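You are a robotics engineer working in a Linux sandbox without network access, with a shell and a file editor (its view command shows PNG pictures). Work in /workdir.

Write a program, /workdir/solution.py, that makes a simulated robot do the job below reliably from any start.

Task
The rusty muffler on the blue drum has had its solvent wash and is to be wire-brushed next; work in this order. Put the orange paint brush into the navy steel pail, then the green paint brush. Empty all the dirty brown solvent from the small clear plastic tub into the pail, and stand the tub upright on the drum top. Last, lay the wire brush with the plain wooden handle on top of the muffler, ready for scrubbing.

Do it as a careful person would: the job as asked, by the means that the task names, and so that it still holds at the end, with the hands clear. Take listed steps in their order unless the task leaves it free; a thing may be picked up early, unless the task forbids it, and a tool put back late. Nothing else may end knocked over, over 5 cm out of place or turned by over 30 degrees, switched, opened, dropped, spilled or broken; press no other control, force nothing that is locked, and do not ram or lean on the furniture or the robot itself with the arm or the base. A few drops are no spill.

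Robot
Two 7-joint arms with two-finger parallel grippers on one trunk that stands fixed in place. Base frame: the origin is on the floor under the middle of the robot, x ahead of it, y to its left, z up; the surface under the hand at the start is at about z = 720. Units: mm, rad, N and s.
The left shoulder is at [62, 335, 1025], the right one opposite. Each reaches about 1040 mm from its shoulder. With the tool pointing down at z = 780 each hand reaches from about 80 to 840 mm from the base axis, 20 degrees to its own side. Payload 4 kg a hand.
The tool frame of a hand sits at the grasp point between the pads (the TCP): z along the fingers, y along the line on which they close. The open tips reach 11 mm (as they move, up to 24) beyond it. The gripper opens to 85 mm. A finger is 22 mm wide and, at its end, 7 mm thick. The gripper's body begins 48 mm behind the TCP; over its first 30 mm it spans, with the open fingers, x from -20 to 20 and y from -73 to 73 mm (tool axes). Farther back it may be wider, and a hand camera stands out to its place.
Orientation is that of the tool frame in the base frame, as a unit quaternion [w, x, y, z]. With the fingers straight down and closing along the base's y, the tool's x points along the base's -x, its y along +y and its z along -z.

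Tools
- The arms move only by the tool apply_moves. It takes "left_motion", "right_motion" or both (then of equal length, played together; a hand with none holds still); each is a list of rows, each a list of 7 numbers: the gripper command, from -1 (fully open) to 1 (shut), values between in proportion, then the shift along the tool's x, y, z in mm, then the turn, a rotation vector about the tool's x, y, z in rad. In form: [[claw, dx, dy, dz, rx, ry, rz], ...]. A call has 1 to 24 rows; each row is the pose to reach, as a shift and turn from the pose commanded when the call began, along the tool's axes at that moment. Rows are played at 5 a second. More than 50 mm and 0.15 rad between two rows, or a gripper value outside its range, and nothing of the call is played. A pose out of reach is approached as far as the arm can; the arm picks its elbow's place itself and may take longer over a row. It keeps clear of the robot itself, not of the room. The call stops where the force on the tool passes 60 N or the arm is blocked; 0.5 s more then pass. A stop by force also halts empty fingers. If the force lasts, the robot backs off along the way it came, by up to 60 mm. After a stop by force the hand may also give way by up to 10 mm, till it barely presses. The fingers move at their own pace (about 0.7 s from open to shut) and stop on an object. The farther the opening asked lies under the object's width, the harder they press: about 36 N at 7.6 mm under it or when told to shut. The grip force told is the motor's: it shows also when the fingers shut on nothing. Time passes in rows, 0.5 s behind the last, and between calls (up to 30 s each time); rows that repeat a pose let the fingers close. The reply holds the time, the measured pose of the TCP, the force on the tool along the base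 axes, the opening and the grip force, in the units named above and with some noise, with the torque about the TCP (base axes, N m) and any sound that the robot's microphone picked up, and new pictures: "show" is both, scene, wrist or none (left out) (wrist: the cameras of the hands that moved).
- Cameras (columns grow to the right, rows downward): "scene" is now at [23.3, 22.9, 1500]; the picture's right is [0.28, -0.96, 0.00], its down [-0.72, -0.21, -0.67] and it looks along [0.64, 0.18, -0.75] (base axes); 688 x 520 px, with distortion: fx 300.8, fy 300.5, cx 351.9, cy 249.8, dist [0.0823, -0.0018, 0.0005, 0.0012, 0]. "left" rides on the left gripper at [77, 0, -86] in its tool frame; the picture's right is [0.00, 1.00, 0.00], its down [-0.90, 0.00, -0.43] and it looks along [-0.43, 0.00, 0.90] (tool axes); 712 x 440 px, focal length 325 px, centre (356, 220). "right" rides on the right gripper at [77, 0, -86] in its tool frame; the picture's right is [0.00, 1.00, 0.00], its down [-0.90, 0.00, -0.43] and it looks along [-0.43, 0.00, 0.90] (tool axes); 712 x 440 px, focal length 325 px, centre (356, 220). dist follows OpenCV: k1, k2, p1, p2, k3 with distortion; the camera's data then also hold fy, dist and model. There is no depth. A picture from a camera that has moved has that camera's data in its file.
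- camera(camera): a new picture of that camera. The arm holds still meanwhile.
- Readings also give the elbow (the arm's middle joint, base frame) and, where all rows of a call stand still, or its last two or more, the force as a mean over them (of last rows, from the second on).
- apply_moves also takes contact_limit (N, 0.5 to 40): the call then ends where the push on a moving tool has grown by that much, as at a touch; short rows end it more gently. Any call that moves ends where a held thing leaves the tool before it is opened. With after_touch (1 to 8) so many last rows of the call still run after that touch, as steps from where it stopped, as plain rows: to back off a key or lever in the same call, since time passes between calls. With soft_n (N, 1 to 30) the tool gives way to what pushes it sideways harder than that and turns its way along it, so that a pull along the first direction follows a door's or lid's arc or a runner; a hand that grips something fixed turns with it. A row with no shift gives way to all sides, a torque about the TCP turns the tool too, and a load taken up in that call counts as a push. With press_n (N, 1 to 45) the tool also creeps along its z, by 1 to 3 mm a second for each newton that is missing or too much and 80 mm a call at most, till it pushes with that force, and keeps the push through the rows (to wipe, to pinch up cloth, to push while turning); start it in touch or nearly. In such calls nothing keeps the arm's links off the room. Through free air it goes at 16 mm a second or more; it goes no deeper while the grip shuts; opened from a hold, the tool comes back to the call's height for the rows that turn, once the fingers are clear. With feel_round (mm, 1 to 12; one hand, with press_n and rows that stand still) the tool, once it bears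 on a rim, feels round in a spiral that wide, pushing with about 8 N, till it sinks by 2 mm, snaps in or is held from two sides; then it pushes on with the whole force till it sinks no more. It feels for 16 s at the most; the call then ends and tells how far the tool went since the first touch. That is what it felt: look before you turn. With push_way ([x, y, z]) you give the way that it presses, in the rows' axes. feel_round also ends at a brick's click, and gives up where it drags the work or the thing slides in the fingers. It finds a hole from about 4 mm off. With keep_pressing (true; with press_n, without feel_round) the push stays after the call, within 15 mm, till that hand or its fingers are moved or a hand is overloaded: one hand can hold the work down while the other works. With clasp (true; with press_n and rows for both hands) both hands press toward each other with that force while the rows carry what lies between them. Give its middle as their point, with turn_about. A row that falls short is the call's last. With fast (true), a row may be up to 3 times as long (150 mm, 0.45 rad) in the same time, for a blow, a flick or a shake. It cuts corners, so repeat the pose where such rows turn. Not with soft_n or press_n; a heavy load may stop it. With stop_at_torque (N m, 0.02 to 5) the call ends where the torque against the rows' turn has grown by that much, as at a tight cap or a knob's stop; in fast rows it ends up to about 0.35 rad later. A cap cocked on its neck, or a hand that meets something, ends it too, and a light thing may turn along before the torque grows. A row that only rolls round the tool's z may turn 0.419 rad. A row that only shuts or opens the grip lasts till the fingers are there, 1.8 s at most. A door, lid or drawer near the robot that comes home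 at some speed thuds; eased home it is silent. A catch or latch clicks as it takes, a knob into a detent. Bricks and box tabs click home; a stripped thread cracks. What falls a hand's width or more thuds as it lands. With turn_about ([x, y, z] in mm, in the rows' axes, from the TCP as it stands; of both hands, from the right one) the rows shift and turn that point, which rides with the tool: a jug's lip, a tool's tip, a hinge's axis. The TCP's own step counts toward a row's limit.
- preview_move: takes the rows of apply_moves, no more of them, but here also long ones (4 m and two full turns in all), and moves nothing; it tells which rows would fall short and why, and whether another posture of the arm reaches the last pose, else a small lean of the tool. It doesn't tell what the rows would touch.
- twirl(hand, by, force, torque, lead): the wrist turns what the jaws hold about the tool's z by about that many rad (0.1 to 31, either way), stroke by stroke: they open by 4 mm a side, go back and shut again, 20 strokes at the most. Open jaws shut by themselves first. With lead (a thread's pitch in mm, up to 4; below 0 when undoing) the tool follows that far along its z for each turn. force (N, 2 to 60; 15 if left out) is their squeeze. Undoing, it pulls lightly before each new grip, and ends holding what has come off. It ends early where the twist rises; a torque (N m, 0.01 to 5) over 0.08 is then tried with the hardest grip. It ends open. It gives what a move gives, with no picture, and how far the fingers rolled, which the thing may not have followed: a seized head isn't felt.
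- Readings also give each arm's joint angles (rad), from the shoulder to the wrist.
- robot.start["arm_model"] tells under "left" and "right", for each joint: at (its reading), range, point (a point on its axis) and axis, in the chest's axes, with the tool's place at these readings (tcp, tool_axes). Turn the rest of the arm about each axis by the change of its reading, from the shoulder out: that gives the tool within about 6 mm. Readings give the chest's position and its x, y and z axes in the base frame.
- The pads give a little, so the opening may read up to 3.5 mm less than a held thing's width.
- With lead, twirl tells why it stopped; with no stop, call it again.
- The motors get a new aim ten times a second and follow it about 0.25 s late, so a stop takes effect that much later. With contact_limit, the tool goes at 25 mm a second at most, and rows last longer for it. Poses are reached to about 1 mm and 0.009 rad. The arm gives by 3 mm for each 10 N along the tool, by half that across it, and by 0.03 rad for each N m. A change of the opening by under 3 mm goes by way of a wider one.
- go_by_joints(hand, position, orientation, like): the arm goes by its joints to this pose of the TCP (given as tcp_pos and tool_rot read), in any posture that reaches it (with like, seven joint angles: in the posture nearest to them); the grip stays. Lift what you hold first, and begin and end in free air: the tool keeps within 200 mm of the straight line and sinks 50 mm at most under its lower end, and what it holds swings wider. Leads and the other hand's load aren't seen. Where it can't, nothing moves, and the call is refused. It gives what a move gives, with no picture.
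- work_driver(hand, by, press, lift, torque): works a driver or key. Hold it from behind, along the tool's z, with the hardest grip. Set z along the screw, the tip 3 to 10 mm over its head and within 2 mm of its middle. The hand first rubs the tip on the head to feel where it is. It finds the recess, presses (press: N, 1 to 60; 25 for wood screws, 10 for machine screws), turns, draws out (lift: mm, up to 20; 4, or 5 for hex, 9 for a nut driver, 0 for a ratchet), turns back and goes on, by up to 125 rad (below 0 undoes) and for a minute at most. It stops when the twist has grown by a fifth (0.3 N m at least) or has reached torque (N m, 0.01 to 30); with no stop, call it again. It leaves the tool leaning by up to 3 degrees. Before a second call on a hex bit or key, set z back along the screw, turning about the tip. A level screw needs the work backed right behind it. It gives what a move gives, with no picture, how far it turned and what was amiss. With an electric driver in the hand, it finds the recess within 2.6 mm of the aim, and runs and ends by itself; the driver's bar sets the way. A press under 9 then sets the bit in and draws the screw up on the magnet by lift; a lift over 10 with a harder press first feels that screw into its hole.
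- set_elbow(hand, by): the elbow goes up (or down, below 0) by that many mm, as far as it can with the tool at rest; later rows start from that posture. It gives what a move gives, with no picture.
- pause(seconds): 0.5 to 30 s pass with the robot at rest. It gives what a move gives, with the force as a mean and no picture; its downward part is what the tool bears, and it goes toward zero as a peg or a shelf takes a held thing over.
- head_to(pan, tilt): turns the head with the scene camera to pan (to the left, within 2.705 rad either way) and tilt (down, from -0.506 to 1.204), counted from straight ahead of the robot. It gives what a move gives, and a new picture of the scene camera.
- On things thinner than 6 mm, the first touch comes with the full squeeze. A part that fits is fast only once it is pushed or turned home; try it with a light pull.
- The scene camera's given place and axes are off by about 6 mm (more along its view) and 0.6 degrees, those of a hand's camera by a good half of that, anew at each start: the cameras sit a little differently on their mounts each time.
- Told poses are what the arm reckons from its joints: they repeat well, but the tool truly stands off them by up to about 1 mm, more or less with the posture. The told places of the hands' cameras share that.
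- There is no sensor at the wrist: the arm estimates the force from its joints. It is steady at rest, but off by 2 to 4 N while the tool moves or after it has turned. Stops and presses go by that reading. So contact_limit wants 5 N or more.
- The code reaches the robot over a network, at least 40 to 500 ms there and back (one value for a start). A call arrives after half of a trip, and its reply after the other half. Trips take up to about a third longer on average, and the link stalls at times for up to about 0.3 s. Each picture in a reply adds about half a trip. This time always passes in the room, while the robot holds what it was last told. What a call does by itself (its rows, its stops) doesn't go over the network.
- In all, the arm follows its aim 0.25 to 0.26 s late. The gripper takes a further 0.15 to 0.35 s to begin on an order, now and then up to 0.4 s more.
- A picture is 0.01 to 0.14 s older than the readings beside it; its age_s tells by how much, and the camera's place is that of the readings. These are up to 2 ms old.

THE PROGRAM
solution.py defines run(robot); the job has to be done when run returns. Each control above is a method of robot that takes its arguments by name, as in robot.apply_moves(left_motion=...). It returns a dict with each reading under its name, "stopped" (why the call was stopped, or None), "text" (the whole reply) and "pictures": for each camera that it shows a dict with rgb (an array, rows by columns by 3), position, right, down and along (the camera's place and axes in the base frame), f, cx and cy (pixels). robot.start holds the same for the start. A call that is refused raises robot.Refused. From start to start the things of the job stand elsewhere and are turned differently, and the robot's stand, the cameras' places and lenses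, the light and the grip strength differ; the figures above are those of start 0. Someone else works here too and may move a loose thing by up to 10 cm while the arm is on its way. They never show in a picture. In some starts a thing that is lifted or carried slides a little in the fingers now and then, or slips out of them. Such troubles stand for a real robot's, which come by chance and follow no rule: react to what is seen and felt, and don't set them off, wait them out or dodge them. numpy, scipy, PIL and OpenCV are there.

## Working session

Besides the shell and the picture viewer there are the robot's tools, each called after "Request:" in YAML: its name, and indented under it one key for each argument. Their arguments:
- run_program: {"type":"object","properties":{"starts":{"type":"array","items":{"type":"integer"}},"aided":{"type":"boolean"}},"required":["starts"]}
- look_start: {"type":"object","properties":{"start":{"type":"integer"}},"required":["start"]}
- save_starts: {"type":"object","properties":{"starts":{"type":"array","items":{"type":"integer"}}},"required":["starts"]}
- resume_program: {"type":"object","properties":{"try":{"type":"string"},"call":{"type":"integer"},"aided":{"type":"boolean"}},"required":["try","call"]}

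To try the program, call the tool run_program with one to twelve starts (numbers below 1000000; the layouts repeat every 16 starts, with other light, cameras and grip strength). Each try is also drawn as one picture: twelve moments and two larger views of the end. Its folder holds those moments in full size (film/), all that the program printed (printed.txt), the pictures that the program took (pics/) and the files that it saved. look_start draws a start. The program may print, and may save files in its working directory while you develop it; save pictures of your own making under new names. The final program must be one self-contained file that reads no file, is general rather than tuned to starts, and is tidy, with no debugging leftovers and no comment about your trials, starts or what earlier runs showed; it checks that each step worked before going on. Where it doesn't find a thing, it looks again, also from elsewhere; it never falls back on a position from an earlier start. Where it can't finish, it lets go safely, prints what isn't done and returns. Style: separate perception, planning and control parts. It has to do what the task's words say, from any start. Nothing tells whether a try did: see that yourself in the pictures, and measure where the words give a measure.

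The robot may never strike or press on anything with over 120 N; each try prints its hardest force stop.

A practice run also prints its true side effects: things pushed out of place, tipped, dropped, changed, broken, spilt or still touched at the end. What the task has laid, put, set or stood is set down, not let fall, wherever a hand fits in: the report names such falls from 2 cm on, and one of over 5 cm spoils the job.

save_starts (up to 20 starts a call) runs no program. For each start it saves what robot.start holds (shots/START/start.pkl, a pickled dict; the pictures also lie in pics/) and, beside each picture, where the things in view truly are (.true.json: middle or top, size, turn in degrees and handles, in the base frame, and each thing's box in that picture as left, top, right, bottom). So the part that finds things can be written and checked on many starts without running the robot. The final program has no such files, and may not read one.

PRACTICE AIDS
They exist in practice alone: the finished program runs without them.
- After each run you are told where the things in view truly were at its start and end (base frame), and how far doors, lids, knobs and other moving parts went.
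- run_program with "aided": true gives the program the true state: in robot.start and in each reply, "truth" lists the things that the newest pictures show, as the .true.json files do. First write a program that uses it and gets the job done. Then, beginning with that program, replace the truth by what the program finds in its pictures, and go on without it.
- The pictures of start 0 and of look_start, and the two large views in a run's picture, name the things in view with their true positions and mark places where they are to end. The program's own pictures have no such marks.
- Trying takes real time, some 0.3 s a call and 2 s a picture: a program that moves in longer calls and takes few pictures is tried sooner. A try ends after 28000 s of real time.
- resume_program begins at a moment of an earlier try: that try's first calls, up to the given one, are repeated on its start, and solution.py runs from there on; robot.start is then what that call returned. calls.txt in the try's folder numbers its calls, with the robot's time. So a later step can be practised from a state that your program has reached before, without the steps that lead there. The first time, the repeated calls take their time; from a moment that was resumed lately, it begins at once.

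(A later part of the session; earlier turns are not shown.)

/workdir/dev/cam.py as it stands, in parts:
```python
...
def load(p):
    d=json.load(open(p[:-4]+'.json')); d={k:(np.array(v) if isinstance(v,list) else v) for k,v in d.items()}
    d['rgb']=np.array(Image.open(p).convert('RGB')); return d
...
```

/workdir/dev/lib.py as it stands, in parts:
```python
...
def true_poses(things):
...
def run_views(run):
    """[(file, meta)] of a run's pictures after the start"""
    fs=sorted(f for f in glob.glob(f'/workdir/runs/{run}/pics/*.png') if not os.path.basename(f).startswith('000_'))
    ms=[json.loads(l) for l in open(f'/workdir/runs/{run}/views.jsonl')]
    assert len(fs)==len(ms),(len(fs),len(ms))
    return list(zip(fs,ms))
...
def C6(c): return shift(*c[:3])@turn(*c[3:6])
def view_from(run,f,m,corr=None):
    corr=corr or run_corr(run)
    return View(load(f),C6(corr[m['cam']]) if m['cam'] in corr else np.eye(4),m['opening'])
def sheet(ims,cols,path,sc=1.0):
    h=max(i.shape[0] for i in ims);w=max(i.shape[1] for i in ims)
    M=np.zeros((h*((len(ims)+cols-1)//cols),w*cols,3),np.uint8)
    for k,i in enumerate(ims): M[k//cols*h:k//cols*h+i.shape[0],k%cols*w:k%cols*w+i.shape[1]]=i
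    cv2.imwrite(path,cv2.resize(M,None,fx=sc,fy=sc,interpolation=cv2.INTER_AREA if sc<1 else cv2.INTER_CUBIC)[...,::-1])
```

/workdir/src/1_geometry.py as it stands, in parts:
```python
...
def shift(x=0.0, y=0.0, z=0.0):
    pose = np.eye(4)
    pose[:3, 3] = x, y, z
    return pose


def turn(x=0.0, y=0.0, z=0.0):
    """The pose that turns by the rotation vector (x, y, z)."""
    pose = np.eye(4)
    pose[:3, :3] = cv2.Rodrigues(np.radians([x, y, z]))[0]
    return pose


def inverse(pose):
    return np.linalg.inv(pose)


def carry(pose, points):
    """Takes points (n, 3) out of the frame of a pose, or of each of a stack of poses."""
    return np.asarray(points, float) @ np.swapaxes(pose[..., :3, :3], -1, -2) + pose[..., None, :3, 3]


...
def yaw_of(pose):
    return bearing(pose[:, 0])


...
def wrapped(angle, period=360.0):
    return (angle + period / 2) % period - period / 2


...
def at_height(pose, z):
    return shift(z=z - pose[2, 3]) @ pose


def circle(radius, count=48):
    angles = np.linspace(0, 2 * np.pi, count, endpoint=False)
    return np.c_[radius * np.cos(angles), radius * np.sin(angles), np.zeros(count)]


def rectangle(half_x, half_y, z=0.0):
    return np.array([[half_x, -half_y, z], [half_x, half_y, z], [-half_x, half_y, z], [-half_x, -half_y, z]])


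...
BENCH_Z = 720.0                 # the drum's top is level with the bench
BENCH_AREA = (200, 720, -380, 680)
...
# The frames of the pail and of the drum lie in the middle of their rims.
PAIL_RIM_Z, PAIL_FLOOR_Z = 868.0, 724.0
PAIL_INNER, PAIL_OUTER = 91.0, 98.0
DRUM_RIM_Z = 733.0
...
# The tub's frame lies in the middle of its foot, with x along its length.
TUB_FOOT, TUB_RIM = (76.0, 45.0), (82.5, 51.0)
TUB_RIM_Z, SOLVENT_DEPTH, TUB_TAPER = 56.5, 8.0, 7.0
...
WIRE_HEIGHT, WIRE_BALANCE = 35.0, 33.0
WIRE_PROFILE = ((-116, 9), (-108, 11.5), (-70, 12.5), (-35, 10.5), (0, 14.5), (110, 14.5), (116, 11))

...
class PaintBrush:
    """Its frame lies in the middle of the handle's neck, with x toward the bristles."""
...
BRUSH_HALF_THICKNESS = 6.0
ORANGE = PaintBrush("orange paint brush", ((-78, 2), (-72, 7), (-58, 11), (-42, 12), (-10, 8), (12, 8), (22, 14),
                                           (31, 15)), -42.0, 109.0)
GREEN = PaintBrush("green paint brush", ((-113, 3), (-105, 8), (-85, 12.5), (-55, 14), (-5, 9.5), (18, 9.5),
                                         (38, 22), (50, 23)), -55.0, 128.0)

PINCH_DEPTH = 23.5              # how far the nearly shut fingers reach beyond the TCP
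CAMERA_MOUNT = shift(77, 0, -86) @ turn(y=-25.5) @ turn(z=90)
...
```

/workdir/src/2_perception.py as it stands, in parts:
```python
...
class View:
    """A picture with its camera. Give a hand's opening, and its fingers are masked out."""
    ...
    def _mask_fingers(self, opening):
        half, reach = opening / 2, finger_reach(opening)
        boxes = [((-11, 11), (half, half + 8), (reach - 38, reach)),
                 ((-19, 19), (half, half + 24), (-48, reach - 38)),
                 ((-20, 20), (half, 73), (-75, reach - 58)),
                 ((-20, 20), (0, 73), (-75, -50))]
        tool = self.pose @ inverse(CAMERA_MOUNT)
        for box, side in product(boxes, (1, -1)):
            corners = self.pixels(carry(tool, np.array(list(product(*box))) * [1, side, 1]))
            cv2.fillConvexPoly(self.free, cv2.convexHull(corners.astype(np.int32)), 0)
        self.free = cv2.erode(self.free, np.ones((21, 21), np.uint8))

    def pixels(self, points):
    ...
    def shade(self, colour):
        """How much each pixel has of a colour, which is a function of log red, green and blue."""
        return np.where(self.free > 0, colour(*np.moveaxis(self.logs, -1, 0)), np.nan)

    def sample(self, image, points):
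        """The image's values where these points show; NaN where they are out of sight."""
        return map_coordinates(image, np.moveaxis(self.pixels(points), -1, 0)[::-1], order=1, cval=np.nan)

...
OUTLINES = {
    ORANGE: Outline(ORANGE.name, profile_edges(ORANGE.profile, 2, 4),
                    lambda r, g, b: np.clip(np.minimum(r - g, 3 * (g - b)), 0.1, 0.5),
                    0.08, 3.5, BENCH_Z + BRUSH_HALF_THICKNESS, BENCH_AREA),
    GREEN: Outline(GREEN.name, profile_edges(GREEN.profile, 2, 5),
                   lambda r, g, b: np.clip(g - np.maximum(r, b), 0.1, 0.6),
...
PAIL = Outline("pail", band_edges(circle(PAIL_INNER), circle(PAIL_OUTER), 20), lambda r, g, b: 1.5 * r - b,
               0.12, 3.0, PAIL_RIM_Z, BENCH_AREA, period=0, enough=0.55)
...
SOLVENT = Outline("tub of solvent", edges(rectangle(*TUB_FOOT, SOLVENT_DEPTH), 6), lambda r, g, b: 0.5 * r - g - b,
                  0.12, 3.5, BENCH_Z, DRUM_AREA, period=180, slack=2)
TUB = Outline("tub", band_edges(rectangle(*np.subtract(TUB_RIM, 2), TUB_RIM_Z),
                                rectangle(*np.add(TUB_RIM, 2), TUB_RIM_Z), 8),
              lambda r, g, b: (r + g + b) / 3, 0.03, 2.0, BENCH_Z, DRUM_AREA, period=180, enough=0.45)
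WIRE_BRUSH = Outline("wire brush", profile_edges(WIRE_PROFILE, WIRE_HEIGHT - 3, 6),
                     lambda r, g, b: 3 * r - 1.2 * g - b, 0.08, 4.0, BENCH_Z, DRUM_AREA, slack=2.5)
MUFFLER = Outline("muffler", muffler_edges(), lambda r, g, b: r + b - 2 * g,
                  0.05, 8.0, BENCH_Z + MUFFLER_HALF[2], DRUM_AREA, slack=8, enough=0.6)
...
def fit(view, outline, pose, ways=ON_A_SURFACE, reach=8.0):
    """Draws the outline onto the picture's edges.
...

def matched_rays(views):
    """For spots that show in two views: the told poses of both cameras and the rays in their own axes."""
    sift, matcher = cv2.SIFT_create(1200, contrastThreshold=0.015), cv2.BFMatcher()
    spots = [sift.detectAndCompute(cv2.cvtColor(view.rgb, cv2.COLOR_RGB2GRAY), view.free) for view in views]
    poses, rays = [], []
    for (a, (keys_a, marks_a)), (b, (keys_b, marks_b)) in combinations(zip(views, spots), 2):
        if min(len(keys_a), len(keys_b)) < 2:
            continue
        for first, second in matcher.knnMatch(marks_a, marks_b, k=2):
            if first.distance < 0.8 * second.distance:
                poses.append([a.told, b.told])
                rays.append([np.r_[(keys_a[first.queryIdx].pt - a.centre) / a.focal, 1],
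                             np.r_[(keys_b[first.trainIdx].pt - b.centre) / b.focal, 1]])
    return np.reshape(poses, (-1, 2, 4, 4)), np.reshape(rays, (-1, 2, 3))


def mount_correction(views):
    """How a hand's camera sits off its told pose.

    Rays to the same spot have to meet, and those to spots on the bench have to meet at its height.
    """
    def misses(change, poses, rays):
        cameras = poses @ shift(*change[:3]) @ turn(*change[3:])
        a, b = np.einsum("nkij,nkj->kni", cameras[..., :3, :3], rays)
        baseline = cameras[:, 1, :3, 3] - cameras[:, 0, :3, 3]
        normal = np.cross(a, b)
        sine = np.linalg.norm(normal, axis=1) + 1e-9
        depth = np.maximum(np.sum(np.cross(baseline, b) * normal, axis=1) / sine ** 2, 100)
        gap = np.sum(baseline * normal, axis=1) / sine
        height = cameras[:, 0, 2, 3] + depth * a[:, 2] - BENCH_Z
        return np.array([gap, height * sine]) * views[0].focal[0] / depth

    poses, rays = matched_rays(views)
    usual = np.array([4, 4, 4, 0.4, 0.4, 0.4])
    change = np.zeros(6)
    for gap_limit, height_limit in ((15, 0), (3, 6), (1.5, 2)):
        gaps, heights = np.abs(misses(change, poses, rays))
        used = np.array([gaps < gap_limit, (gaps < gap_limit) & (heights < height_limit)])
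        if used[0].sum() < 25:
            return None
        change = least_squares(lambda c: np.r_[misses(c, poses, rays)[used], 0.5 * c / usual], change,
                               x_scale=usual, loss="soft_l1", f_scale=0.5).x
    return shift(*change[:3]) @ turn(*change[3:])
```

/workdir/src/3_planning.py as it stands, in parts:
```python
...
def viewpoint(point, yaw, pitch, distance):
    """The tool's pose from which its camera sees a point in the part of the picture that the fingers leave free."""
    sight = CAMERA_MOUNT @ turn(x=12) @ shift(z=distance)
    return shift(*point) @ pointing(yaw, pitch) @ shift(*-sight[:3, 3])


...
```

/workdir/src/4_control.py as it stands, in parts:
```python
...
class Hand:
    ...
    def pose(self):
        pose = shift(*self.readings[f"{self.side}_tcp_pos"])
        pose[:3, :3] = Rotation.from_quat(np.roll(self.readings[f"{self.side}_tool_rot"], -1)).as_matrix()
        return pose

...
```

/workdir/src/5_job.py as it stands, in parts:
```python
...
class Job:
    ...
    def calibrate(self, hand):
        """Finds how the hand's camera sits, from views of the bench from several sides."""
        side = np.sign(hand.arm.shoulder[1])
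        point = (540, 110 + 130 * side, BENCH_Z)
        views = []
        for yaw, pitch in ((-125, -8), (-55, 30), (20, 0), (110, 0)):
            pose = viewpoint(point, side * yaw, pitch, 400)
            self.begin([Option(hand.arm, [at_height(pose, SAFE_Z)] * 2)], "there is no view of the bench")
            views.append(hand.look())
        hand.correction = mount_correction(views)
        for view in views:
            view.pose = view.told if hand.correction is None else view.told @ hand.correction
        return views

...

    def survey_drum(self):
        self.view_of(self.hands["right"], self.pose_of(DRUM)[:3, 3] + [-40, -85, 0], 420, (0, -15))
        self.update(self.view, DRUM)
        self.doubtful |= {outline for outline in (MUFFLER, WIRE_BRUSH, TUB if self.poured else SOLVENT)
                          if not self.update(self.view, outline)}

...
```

```bash
cd /workdir; python3 - <<'E'
p='src/2_perception.py'; s=open(p).read()
i=s.index('def matched_rays')
open('dev/old_sift.py','w').write(s[i:s.index('def mount_correction')])
s=s[:i]+'''def bench_texture(view, grid):
    """The fine pattern of the bench at the points of a grid, evened out in contrast; NaN where it is out of sight."""
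    grey = view.sample(view.shade(lambda r, g, b: r + g + b), grid).astype(np.float32)
    fine = grey - cv2.blur(cv2.patchNaNs(grey.copy(), 0), (11, 11))
    fine[cv2.dilate(np.isnan(grey).astype(np.uint8), np.ones((11, 11), np.uint8)) > 0] = np.nan
    return np.tanh(fine / 0.15)


def bench_matches(views):
    """For patches of the bench that show in two views: both cameras' poses, and the rays in their own axes."""
    cell, half, reach = 1.5, 14, 14
    xs, ys = np.arange(*BENCH_AREA[:2], cell), np.arange(*BENCH_AREA[2:], cell)
    grid = np.stack(np.broadcast_arrays(xs[:, None], ys[None], BENCH_Z), -1)
    border = half + reach
    places = list(product(*(range(border, len(axis) - border, half) for axis in (xs, ys))))
    poses, rays = [], []
    for (a, first), (b, second) in combinations([(view, bench_texture(view, grid)) for view in views], 2):
        for i, j in places:
            patch = np.s_[i - half:i + half + 1, j - half:j + half + 1]
            if np.isnan(first[patch] + second[patch]).any():
                continue
            window = np.nan_to_num(second[i - border:i + border + 1, j - border:j + border + 1])
            likeness = cv2.matchTemplate(window, first[patch], cv2.TM_CCOEFF_NORMED)
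            k, m = np.unravel_index(likeness.argmax(), likeness.shape)
            if likeness[k, m] > 0.5 and 0 < min(k, m) and max(k, m) < 2 * reach:
                before, peak, after = np.array([likeness[k - 1:k + 2, m], likeness[k, m - 1:m + 2]]).T
                offset = np.array([k, m]) - reach + (after - before) / (4 * peak - 2 * (before + after) + 1e-9)
                poses.append([a.pose, b.pose])
                rays.append([carry(inverse(a.pose), [grid[i, j]]),
                             carry(inverse(b.pose), [grid[i, j] + np.r_[cell * offset, 0]])])
    return np.reshape(poses, (-1, 2, 4, 4)), np.reshape(rays, (-1, 2, 3))


def mount_correction(views):
    """How a hand's camera sits off its told pose, or None: rays to the same patch have to meet on the bench."""
    def misses(change):
        cameras = poses @ shift(*change[:3]) @ turn(*change[3:])
        ways = np.einsum("nkij,nkj->nki", cameras[..., :3, :3], rays)
        hits = cameras[..., :2, 3] + ways[..., :2] * (BENCH_Z - cameras[..., 2, 3:]) / ways[..., 2:]
        return np.r_[np.diff(hits, axis=1).ravel(), change / usual]

    poses, rays = bench_matches(views)
    if len(poses) < 40:
        return None
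    usual = np.array([4, 4, 4, 0.4, 0.4, 0.4])
    change = np.zeros(6)
    for scale in (4, 1.5, 0.5):
        change = least_squares(misses, change, x_scale=usual, loss="cauchy", f_scale=scale).x
    return shift(*change[:3]) @ turn(*change[3:])


'''
s=s.replace("tool = self.pose @ inverse(CAMERA_MOUNT)","tool = self.told @ inverse(CAMERA_MOUNT)")
open(p,'w').write(s)
E
sed -i '1a exec(open("/workdir/dev/old_sift.py").read())' dev/ba.py
cat > dev/t9.py <<'E'
from ba import *
np.set_printoptions(precision=2)
ref=json.load(open('/workdir/dev/corr.json'))
def six(r): return np.r_[r[:3,3],np.degrees(Rotation.from_matrix(r[:3,:3]).as_rotvec())]
for run in ref:
    for cam in('left','right'):
        vs=[View(load(f),np.eye(4),m['opening']) for f,m in run_views(run) if m['cam']==cam and 'calibrate' in m['where']]
        t=time.time();c=six(mount_correction(vs));t=time.time()-t
        print(run,cam,len(bench_matches(vs)[0]),c,'diff',c-ref[run][cam],round(t,1))
E
python3 dev/t9.py
```

```text
007_start0 left 1197 [-1.96  2.57 -9.97  0.05 -0.3   0.08] diff [-0.71  1.8  -8.21 -0.02  0.09  0.1 ] 0.6
007_start0 right 1302 [-0.16  1.15 -4.75 -0.31  0.17 -0.17] diff [-0.77 -0.44  0.63 -0.06  0.19 -0.25] 0.7
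008_start1 left 1388 [ 0.19 -3.5  13.39 -0.1  -0.28  0.48] diff [ 1.45 -2.43 13.8   0.01 -0.25  0.45] 0.7
008_start1 right 1397 [-5.44  0.86  2.75 -0.03 -0.19  0.05] diff [ 0.81 -0.29 -1.48 -0.1  -0.07  0.01] 0.6
008_start2 left 1214 [ -3.59   2.85 -20.47  -0.08   0.44  -0.37] diff [ -2.62   4.81 -23.39  -0.04   0.45  -0.6 ] 0.6
008_start2 right 1484 [ 2.04  3.71  0.3   0.28 -0.11  0.46] diff [ 0.41  0.79 -1.25  0.03 -0.15  0.54] 0.6
008_start3 left 1356 [3.18 3.63 0.73 0.17 0.09 0.05] diff [-0.03  0.78 -2.98 -0.02  0.04 -0.  ] 0.6
008_start3 right 1269 [-2.47 -0.76  3.83 -0.08 -0.48  0.52] diff [ 0.53  0.96 -4.61 -0.03 -0.02  0.1 ] 0.6
008_start4 left 1143 [ 0.99  2.62  2.52  0.07 -0.02  0.61] diff [-0.21  1.13 -5.06 -0.02 -0.01  0.29] 0.6
008_start4 right 1276 [ 1.68  0.68  3.91 -0.25  0.16  0.25] diff [ 0.14 -0.7  -0.02 -0.11 -0.02  0.25] 0.6
008_start5 left 841 [ 2.4  -0.69 -3.91 -0.17  0.05  0.27] diff [ 0.64  0.71 -4.48 -0.06 -0.07  0.18] 0.6
008_start5 right 1260 [  1.32   3.   -19.17   0.02  -0.15   0.38] diff [  1.26   2.22 -14.5   -0.11  -0.13   0.23] 0.6
008_start6 left 896 [ -0.65   5.45 -17.84   0.1    0.12   0.24] diff [ -0.67   2.99 -12.83   0.02   0.16  -0.22] 0.6
008_start6 right 1308 [ 0.52 -0.39 -1.09  0.2   0.03  0.44] diff [ 0.82 -0.05 -1.03 -0.06 -0.17  0.5 ] 0.6
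```

```bash
cd /workdir; cat > dev/t10.py <<'E'
from t7 import *
np.set_printoptions(precision=2)
rng=np.random.default_rng(0)
def sim(tools,N=40):
    P=np.array([(x,y,720) for x in range(270,720,25) for y in range(-160,660,25)],float)
    res=[]
    for _ in range(N):
        told=[t@CAMERA_MOUNT for t in tools];true=[t@C6(rng.normal(size=6)*[.4,.4,.4,.04,.04,.04])@CAMERA_MOUNT for t in tools]
        L=[carry(inverse(t),P) for t in true];vis=[(abs(l[:,0]/l[:,2])<1.0)&(l[:,1]/l[:,2]>-.62)&(l[:,1]/l[:,2]<.2) for l in L]
        poses=[];rays=[]
        for a,b in combinations(range(len(tools)),2):
            for k in np.where(vis[a]&vis[b])[0]: poses.append([told[a],told[b]]);rays.append([L[a][k],L[b][k]])
        poses=np.array(poses);rays=np.array(rays)
        def misses(change):
            cameras=poses@C6(change);ways=np.einsum("nkij,nkj->nki",cameras[...,:3,:3],rays)
            return np.diff(cameras[...,:2,3]+ways[...,:2]*(720-cameras[...,2,3:])/ways[...,2:],axis=1).ravel()
        res.append(least_squares(misses,np.zeros(6),x_scale=[4,4,4,.4,.4,.4]).x)
    return len(poses),np.std(res,0)
for name,D in {'old':[(0,0,-125,-8,1030),(0,0,-55,30,1030),(0,0,20,0,1030),(0,0,110,0,1030)],
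  'a':[(0,110,-70,5,1060),(-60,-90,0,10,950),(20,0,70,5,1060)],
  'b':[(-40,120,-80,5,1040),(-40,-100,-30,10,1040),(40,100,30,15,950),(30,-80,80,5,950)],
  'c':[(-60,130,-80,0,1030),(-60,-110,-30,10,1030),(40,110,30,15,1030),(30,-90,80,0,1030)],
  'd':[(-50,130,-70,0,1030),(-50,-110,0,10,1030),(40,20,70,0,1030)],
  'e':[(-70,110,-75,0,1080),(-60,-110,-25,15,1030),(20,110,25,15,940),(10,-70,75,0,940)],
  }.items():
  for side in(1,-1):
    tools=[at_height(viewpoint((540+dx,110+side*(130+dy),720),side*yaw,p,z-630),z) for dx,dy,yaw,p,z in D]
    print(name,side,*sim(tools))
E
python3 dev/t10.py
```

```text
old 1 1270 [ 0.75  2.63 11.19  0.05  0.18  0.46]
old -1 1118 [ 0.66  3.07 13.24  0.07  0.21  0.6 ]
a 1 485 [0.54 0.65 1.33 0.04 0.08 0.22]
a -1 403 [0.5  0.59 1.46 0.07 0.08 0.21]
b 1 724 [0.53 0.42 0.89 0.06 0.08 0.13]
b -1 547 [0.5  0.79 0.69 0.11 0.07 0.13]
c 1 841 [0.82 0.47 0.95 0.05 0.11 0.12]
c -1 625 [0.55 0.6  1.16 0.08 0.08 0.1 ]
d 1 508 [0.69 0.65 1.51 0.04 0.09 0.18]
d -1 370 [0.51 0.89 1.81 0.05 0.1  0.21]
e 1 779 [0.62 0.85 0.94 0.15 0.08 0.13]
e -1 586 [0.6  1.05 0.88 0.14 0.07 0.14]
```

```bash
cd /workdir; cat > dev/t11.py <<'E'
from ba import *
ref=json.load(open('/workdir/dev/corr.json'))
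def truth_level(m):
    return true_poses([t for t in (m['truth'] or []) if t['tilt']<3 and t['foot_top_z'][0]<722])
ALL=[(run,f,m) for run in ref for f,m in run_views(run) if m['cam']!='scene']
if __name__=='__main__':
  ims=[]
  V=[(view_from(run,f,m,ref[run]),truth_level(m),run,m) for run,f,m in ALL]
  for o,hx,hy,z in((OUTLINES[ORANGE],140,35,2),(OUTLINES[GREEN],140,35,2),(WIRE_BRUSH,140,35,32),(SOLVENT,140,70,8),(TUB,140,70,57),(PAIL,140,110,1)):
    xs,ys=np.arange(-hx,hx,.25),np.arange(-hy,hy,.25)
    g=np.stack(np.broadcast_arrays(xs[None],ys[:,None],z),-1).astype(float);acc=0;cnt=0;n=0;sh=0
    for v,tr,run,m in V:
        if o in tr and np.linalg.norm(v.pose[:3,3]-tr[o][:3,3])<(300 if o in OUTLINES.values() or o is PAIL else 480) and not(o is SOLVENT and run[:3]=='007' and m['call']>100):
            p=carry(tr[o],g.reshape(-1,3)).reshape(g.shape)
            px=v.pixels(p).astype(np.float32)
            im=cv2.remap(v.rgb,px,None,cv2.INTER_LINEAR).astype(float);w=cv2.remap(v.free,px,None,cv2.INTER_NEAREST)[...,None].astype(float)
            acc=acc+im*w;cnt=cnt+w;n+=1
    im=(acc/np.maximum(cnt,1));im=np.clip(im*(1.6 if o in(SOLVENT,TUB) else 1.1),0,255).astype(np.uint8)
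    for x in range(-130,140,10): cv2.line(im,(int((x+hx)*4),0),(int((x+hx)*4),14 if x%50==0 else 6),(255,255,255))
    for e in o.edges: cv2.circle(im,(int((e[0]+hx)*4),int((e[1]+hy)*4)),2,(0,255,255),-1)
    print(o.name,n);ims.append(im)
  cv2.imwrite('/tmp/a.png',np.vstack(ims[:4])[...,::-1]);cv2.imwrite('/tmp/b.png',np.vstack(ims[4:])[...,::-1])
E
python3 dev/t11.py
```

```text
orange paint brush 29
green paint brush 44
wire brush 111
tub of solvent 55
tub 65
pail 85
```

View /tmp/a.png

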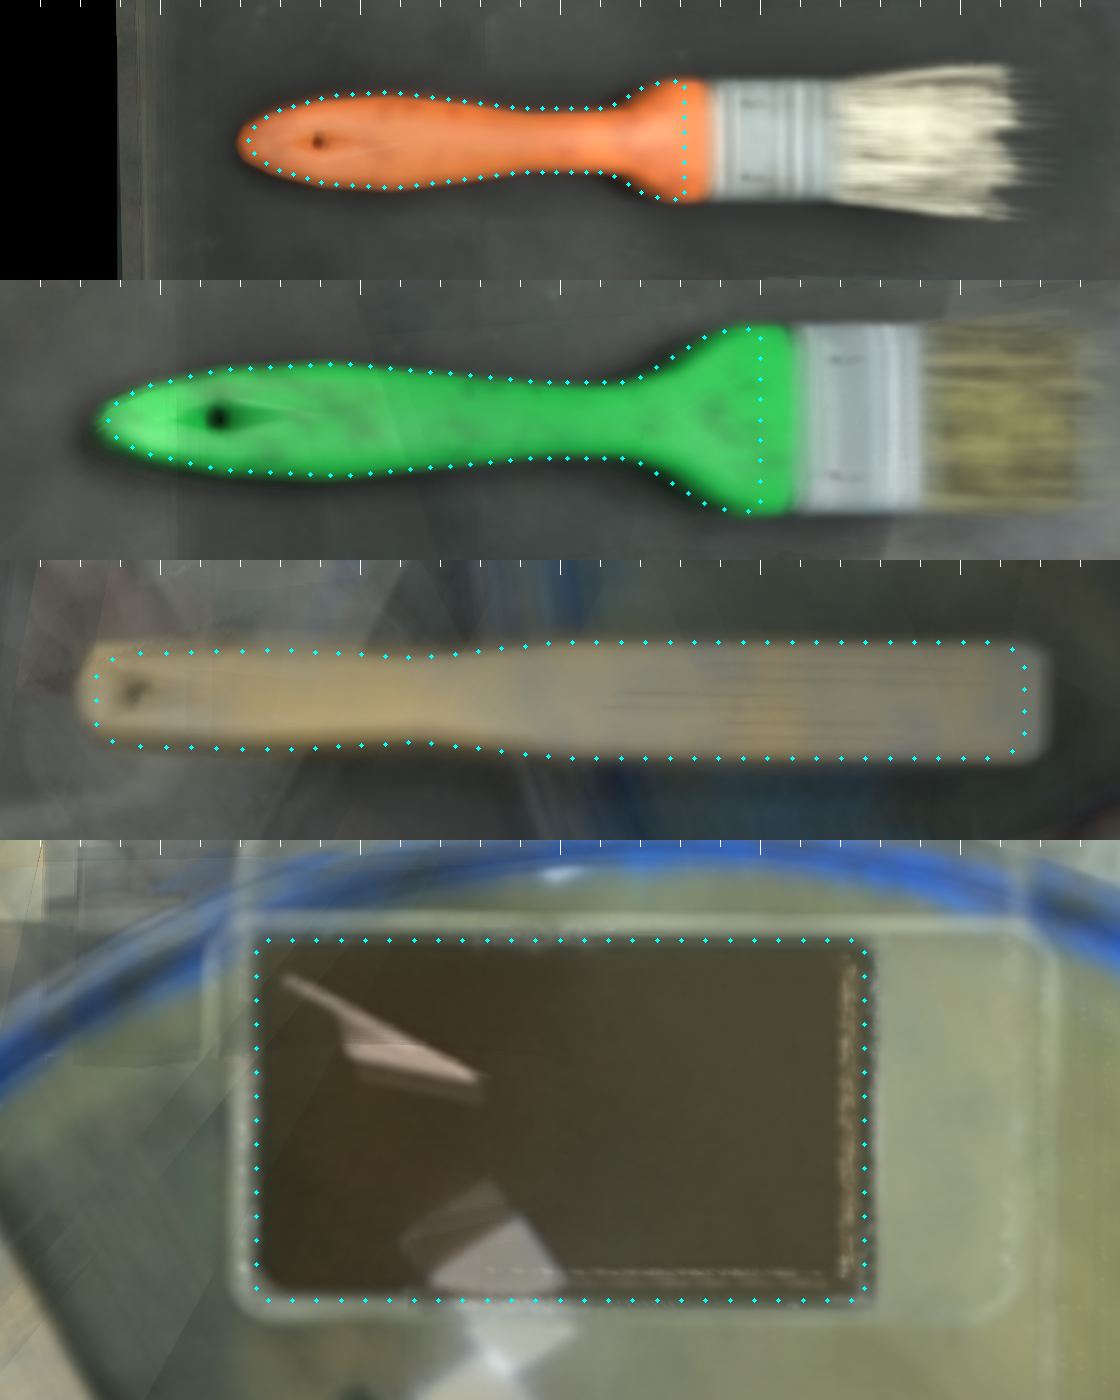

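View /tmp/b.png

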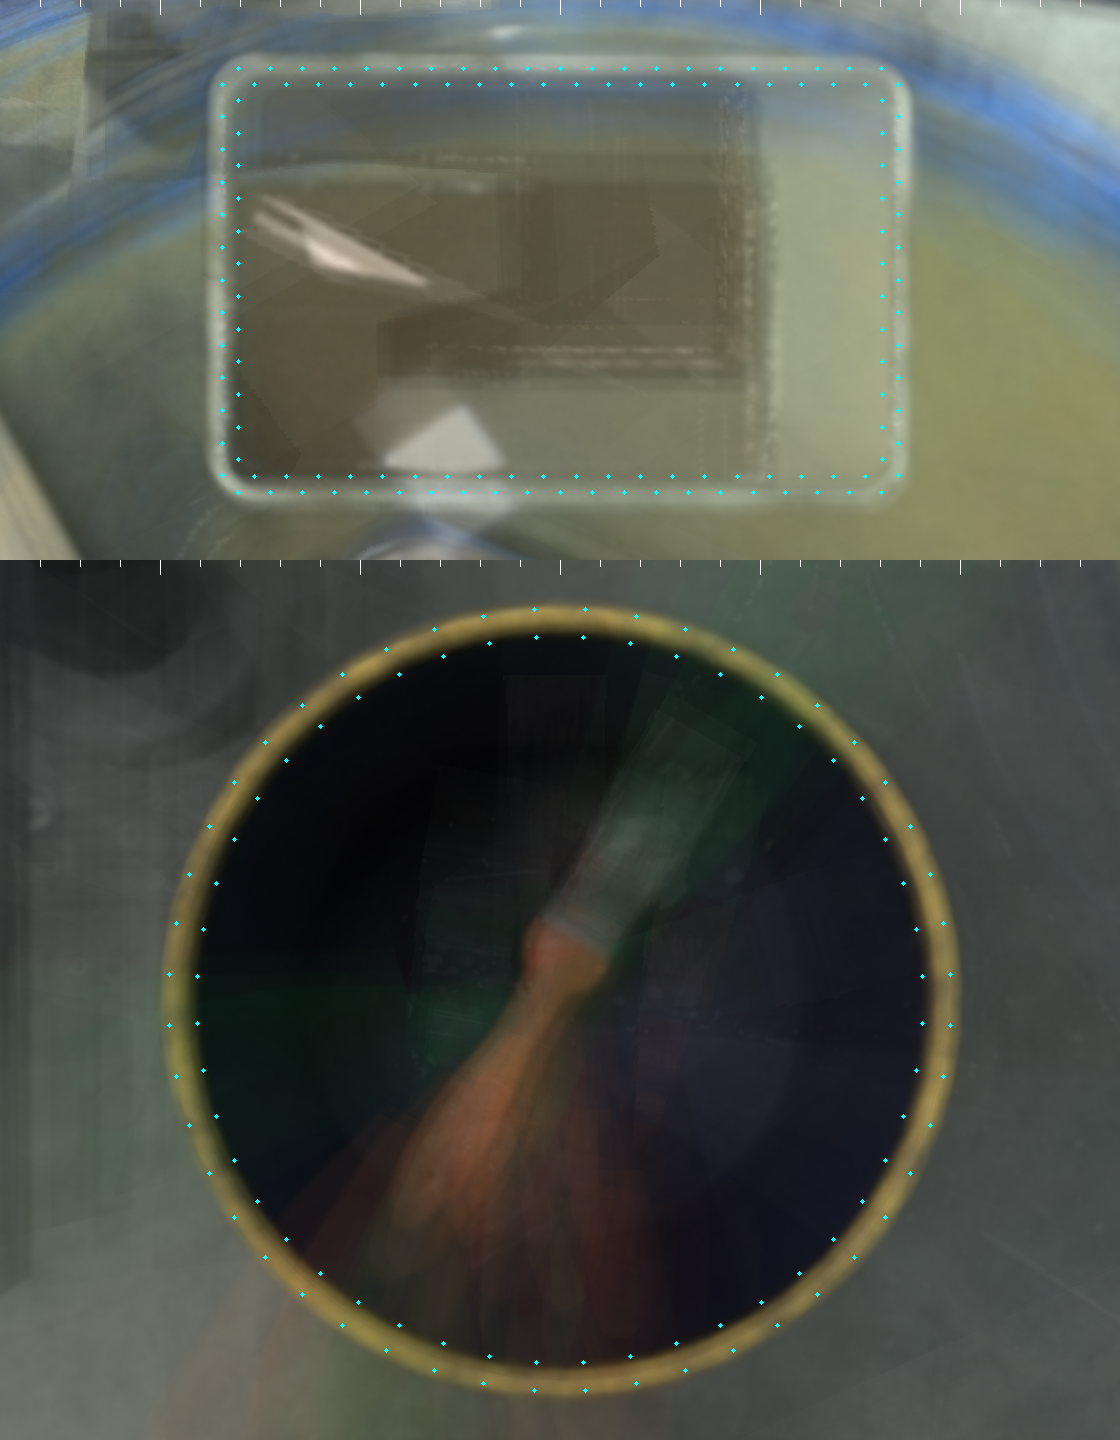

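```bash
cd /workdir; python3 - <<'E'
p='src/1_geometry.py'; s=open(p).read()
i=s.index('ORANGE = PaintBrush');j=s.index('PINCH_DEPTH =')
s=s[:i]+'''ORANGE = PaintBrush("orange paint brush", ((-80.5, 2), (-73, 7), (-58, 11), (-42, 12), (-10, 8), (12, 8), (24, 14.5),
                                           (38, 15)), -42.0, 107.0)
GREEN = PaintBrush("green paint brush", ((-115.5, 2.5), (-105, 8), (-85, 12.5), (-55, 14), (-5, 9.5), (18, 9.5),
                                         (42, 23), (59, 23.5)), -55.0, 127.0)

'''+s[j:]
s=s.replace("((-116, 9), (-108, 11.5), (-70, 12.5), (-35, 10.5), (0, 14.5), (110, 14.5), (116, 11))","((-120, 8), (-113, 13), (-70, 13.5), (-35, 12), (0, 15), (115, 15), (121, 10))")
s=s.replace("TUB_FOOT, TUB_RIM = (76.0, 45.0)","TUB_FOOT, TUB_RIM = (78.0, 46.5)")
s=s.replace("PAIL_RIM_Z, PAIL_FLOOR_Z = 868.0, 724.0","PAIL_RIM_Z, PAIL_FLOOR_Z = 869.0, 723.0").replace("PAIL_INNER, PAIL_OUTER = 91.0, 98.0","PAIL_INNER, PAIL_OUTER = 92.0, 100.0")
open(p,'w').write(s)
p='src/2_perception.py'; s=open(p).read()
s=s.replace("rectangle(*np.subtract(TUB_RIM, 2), TUB_RIM_Z)","rectangle(*np.add(TUB_RIM, 0.5), TUB_RIM_Z)").replace("rectangle(*np.add(TUB_RIM, 2), TUB_RIM_Z)","rectangle(*np.add(TUB_RIM, 5.5), TUB_RIM_Z)")
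open(p,'w').write(s)
p='src/5_job.py'; s=open(p).read()
s=s.replace('''        point = (540, 110 + 130 * side, BENCH_Z)
        views = []
        for yaw, pitch in ((-125, -8), (-55, 30), (20, 0), (110, 0)):
            pose = viewpoint(point, side * yaw, pitch, 400)
''','''        views = []
        for x, aside, yaw, pitch in ((480, 260, -80, 0), (480, 20, -30, 10), (580, 240, 30, 15), (570, 40, 80, 0)):
            pose = viewpoint((x, 110 + side * aside, BENCH_Z), side * yaw, pitch, 400)
''')
open(p,'w').write(s)
E
cat > dev/t12.py <<'E'
from t11 import *
from collections import defaultdict
runs=sys.argv[1:]
R=defaultdict(list)
for run,f,m in ALL:
    if runs and not any(r in run for r in runs): continue
    v=view_from(run,f,m,ref[run]);tr=truth_level(m)
    for o,t in tr.items():
        if o is SOLVENT and ('pour' in str([x[2]['where'] for x in ALL if x[0]==run and x[2]['call']<m['call']]) or run[:3]=='007' and m['call']>100): continue
        p,a,b=fit(v,o,t)
        if a>0.25:
            p2=fit(v,o,t,(0,1,2,5))[0];d=inverse(t)@p
            R[o].append((np.linalg.norm(v.pose[:3,3]-t[:3,3]),b/a,d[0,3],d[1,3],wrapped(yaw_of(d),o.period) if o.period else 0,p2[2,3]-t[2,3]))
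for o,r in R.items():
    r=np.array(r);print(o.name,o.enough)
    for lo,hi in((0,200),(200,330),(330,480),(480,900)):
        q=r[(r[:,0]>lo)&(r[:,0]<=hi)]
        if len(q): print('   ',hi,len(q),'share',np.percentile(q[:,1],[0,10,50]),'med',np.median(q[:,2:],0),'p95',np.percentile(abs(q[:,2:5]),95,axis=0))
E
python3 dev/t12.py
```

```text
pail 0.55
    200 18 share [0.8 0.8 0.9] med [ 0.6 -0.6  0.  -0.9] p95 [1.3 1.  0. ]
    330 58 share [0.6 0.8 1. ] med [-0.1 -0.2  0.  -1.7] p95 [1.8 2.2 0. ]
    480 122 share [0.9 1.  1. ] med [ 0.7 -0.5  0.  -2.3] p95 [2.4 2.2 0. ]
    900 9 share [0.8 0.8 1. ] med [ 0.3 -0.4  0.  -2.5] p95 [3.8 1.3 0. ]
muffler 0.6
    330 1 share [0.8 0.8 0.8] med [ 5.2  3.8 -0.4  8.1] p95 [5.2 3.8 0.4]
    480 34 share [0.6 0.6 0.8] med [ 1.2  1.1 -0.1 11.1] p95 [11.5  5.5  3.8]
    900 119 share [0.5 0.8 0.9] med [-13.5   9.5  -2.    9.9] p95 [19.3 16.4  4.7]
drum 0.5
    330 2 share [0.5 0.5 0.6] med [-5.4 -8.6  0.  -5.4] p95 [ 7.4 15.3  0. ]
    480 34 share [0.5 0.6 0.7] med [-3.2  0.1  0.  -7. ] p95 [11.1  3.9  0. ]
    900 141 share [0.7 0.8 0.9] med [-4.7  3.2  0.  -6.8] p95 [7.5 7.5 0. ]
orange paint brush 0.7
    200 15 share [0.9 0.9 1. ] med [-0.6  0.4 -0.1  1.4] p95 [1.3 1.3 0.7]
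    330 14 share [0.8 1.  1. ] med [-2.1  0.4 -0.3  4.3] p95 [2.4 1.6 0.5]
    480 45 share [0.6 0.7 0.8] med [-4.  -0.8 -0.2  2.9] p95 [5.8 3.  1.5]
    900 68 share [0.4 0.4 0.7] med [-4.9 -0.1 -0.3  5.1] p95 [9.3 2.5 0.7]
green paint brush 0.7
    200 9 share [0.8 0.9 0.9] med [-0.1  0.5 -0.2  3.7] p95 [1.7 1.3 1.3]
    330 33 share [0.6 0.7 0.9] med [-2.7 -0.6 -0.1  5.2] p95 [6.4 2.7 2.7]
    480 43 share [0.5 0.7 0.9] med [-4.4  1.6  0.   2.2] p95 [6.9 3.7 0.5]
    900 134 share [0.4 0.8 1. ] med [-3.2  0.3 -0.2  7.6] p95 [6.1 4.  2.1]
wire brush 0.7
    200 2 share [0.9 0.9 1. ] med [ 4.5  0.2  0.1 -5.1] p95 [5.4 0.4 0.3]
    330 2 share [0.9 0.9 1. ] med [ 3.   0.2  0.5 -4.8] p95 [4.6 0.2 0.6]
    480 36 share [0.2 0.5 1. ] med [-0.2  0.6  0.7  1.5] p95 [ 4.4 11.5  6.5]
    900 156 share [0.3 0.5 0.8] med [-1.2  3.3  0.9  5.5] p95 [4.7 7.6 3.7]
tub of solvent 0.7
    200 2 share [1. 1. 1.] med [ 1.   0.2  0.1 -1.2] p95 [1.2 0.6 0.3]
    330 14 share [1. 1. 1.] med [ 0.8  0.   0.2 -1.7] p95 [1.8 2.3 0.3]
    480 13 share [0.6 0.6 0.8] med [ 1.1 -1.5  0.2 -5.3] p95 [2.5 2.4 0.3]
    900 76 share [0.5 0.8 0.9] med [-3.8  0.6  0.6 -1.4] p95 [6.3 5.8 3.7]
tub 0.45
    200 2 share [0.9 0.9 0.9] med [ 0.5 -0.3  0.6  0.9] p95 [0.8 0.5 0.7]
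    330 17 share [0.7 0.8 0.9] med [ 0.3  0.1  0.2 -0.2] p95 [1.1 2.8 0.6]
    480 18 share [0.6 0.8 0.8] med [ 0.1 -0.9  0.4 -1.1] p95 [1.2 2.1 0.5]
    900 61 share [0.5 0.7 0.7] med [ 0.9 -0.2  0.4  0.8] p95 [4.8 6.8 1.7]
```

```bash
cd /workdir; cat > dev/t13.py <<'E'
from t11 import *
ims=[];done=set()
for run,f,m in ALL:
    if 'survey_drum' not in m['where'] or run in done: continue
    done.add(run)
    v=view_from(run,f,m,ref[run]);tr=truth_level(m)
    print(run,[(o.name,np.round(fit(v,o,tr[o])[1:],2)) for o in(WIRE_BRUSH,SOLVENT,MUFFLER)])
    ims.append(v.rgb)
    for o in (WIRE_BRUSH,SOLVENT,MUFFLER):
        s=v.shade(o.colour);s=np.nan_to_num((s-np.nanmedian(s))/o.contrast*14+128);ims.append(np.repeat(np.clip(s,0,255).astype(np.uint8)[...,None],3,2))
sheet([i[:,40:600] for i in ims],4,'/tmp/a.png',0.8)
E
python3 dev/t13.py
```

```text
007_start0 [('wire brush', array([0.9, 0.8])), ('tub of solvent', array([1. , 0.9])), ('muffler', array([0.9, 0.8]))]
008_start1 [('wire brush', array([0.6, 0.6])), ('tub of solvent', array([1. , 0.6])), ('muffler', array([0.9, 0.8]))]
008_start5 [('wire brush', array([0.9, 0.9])), ('tub of solvent', array([1. , 0.8])), ('muffler', array([0.9, 0.8]))]
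```

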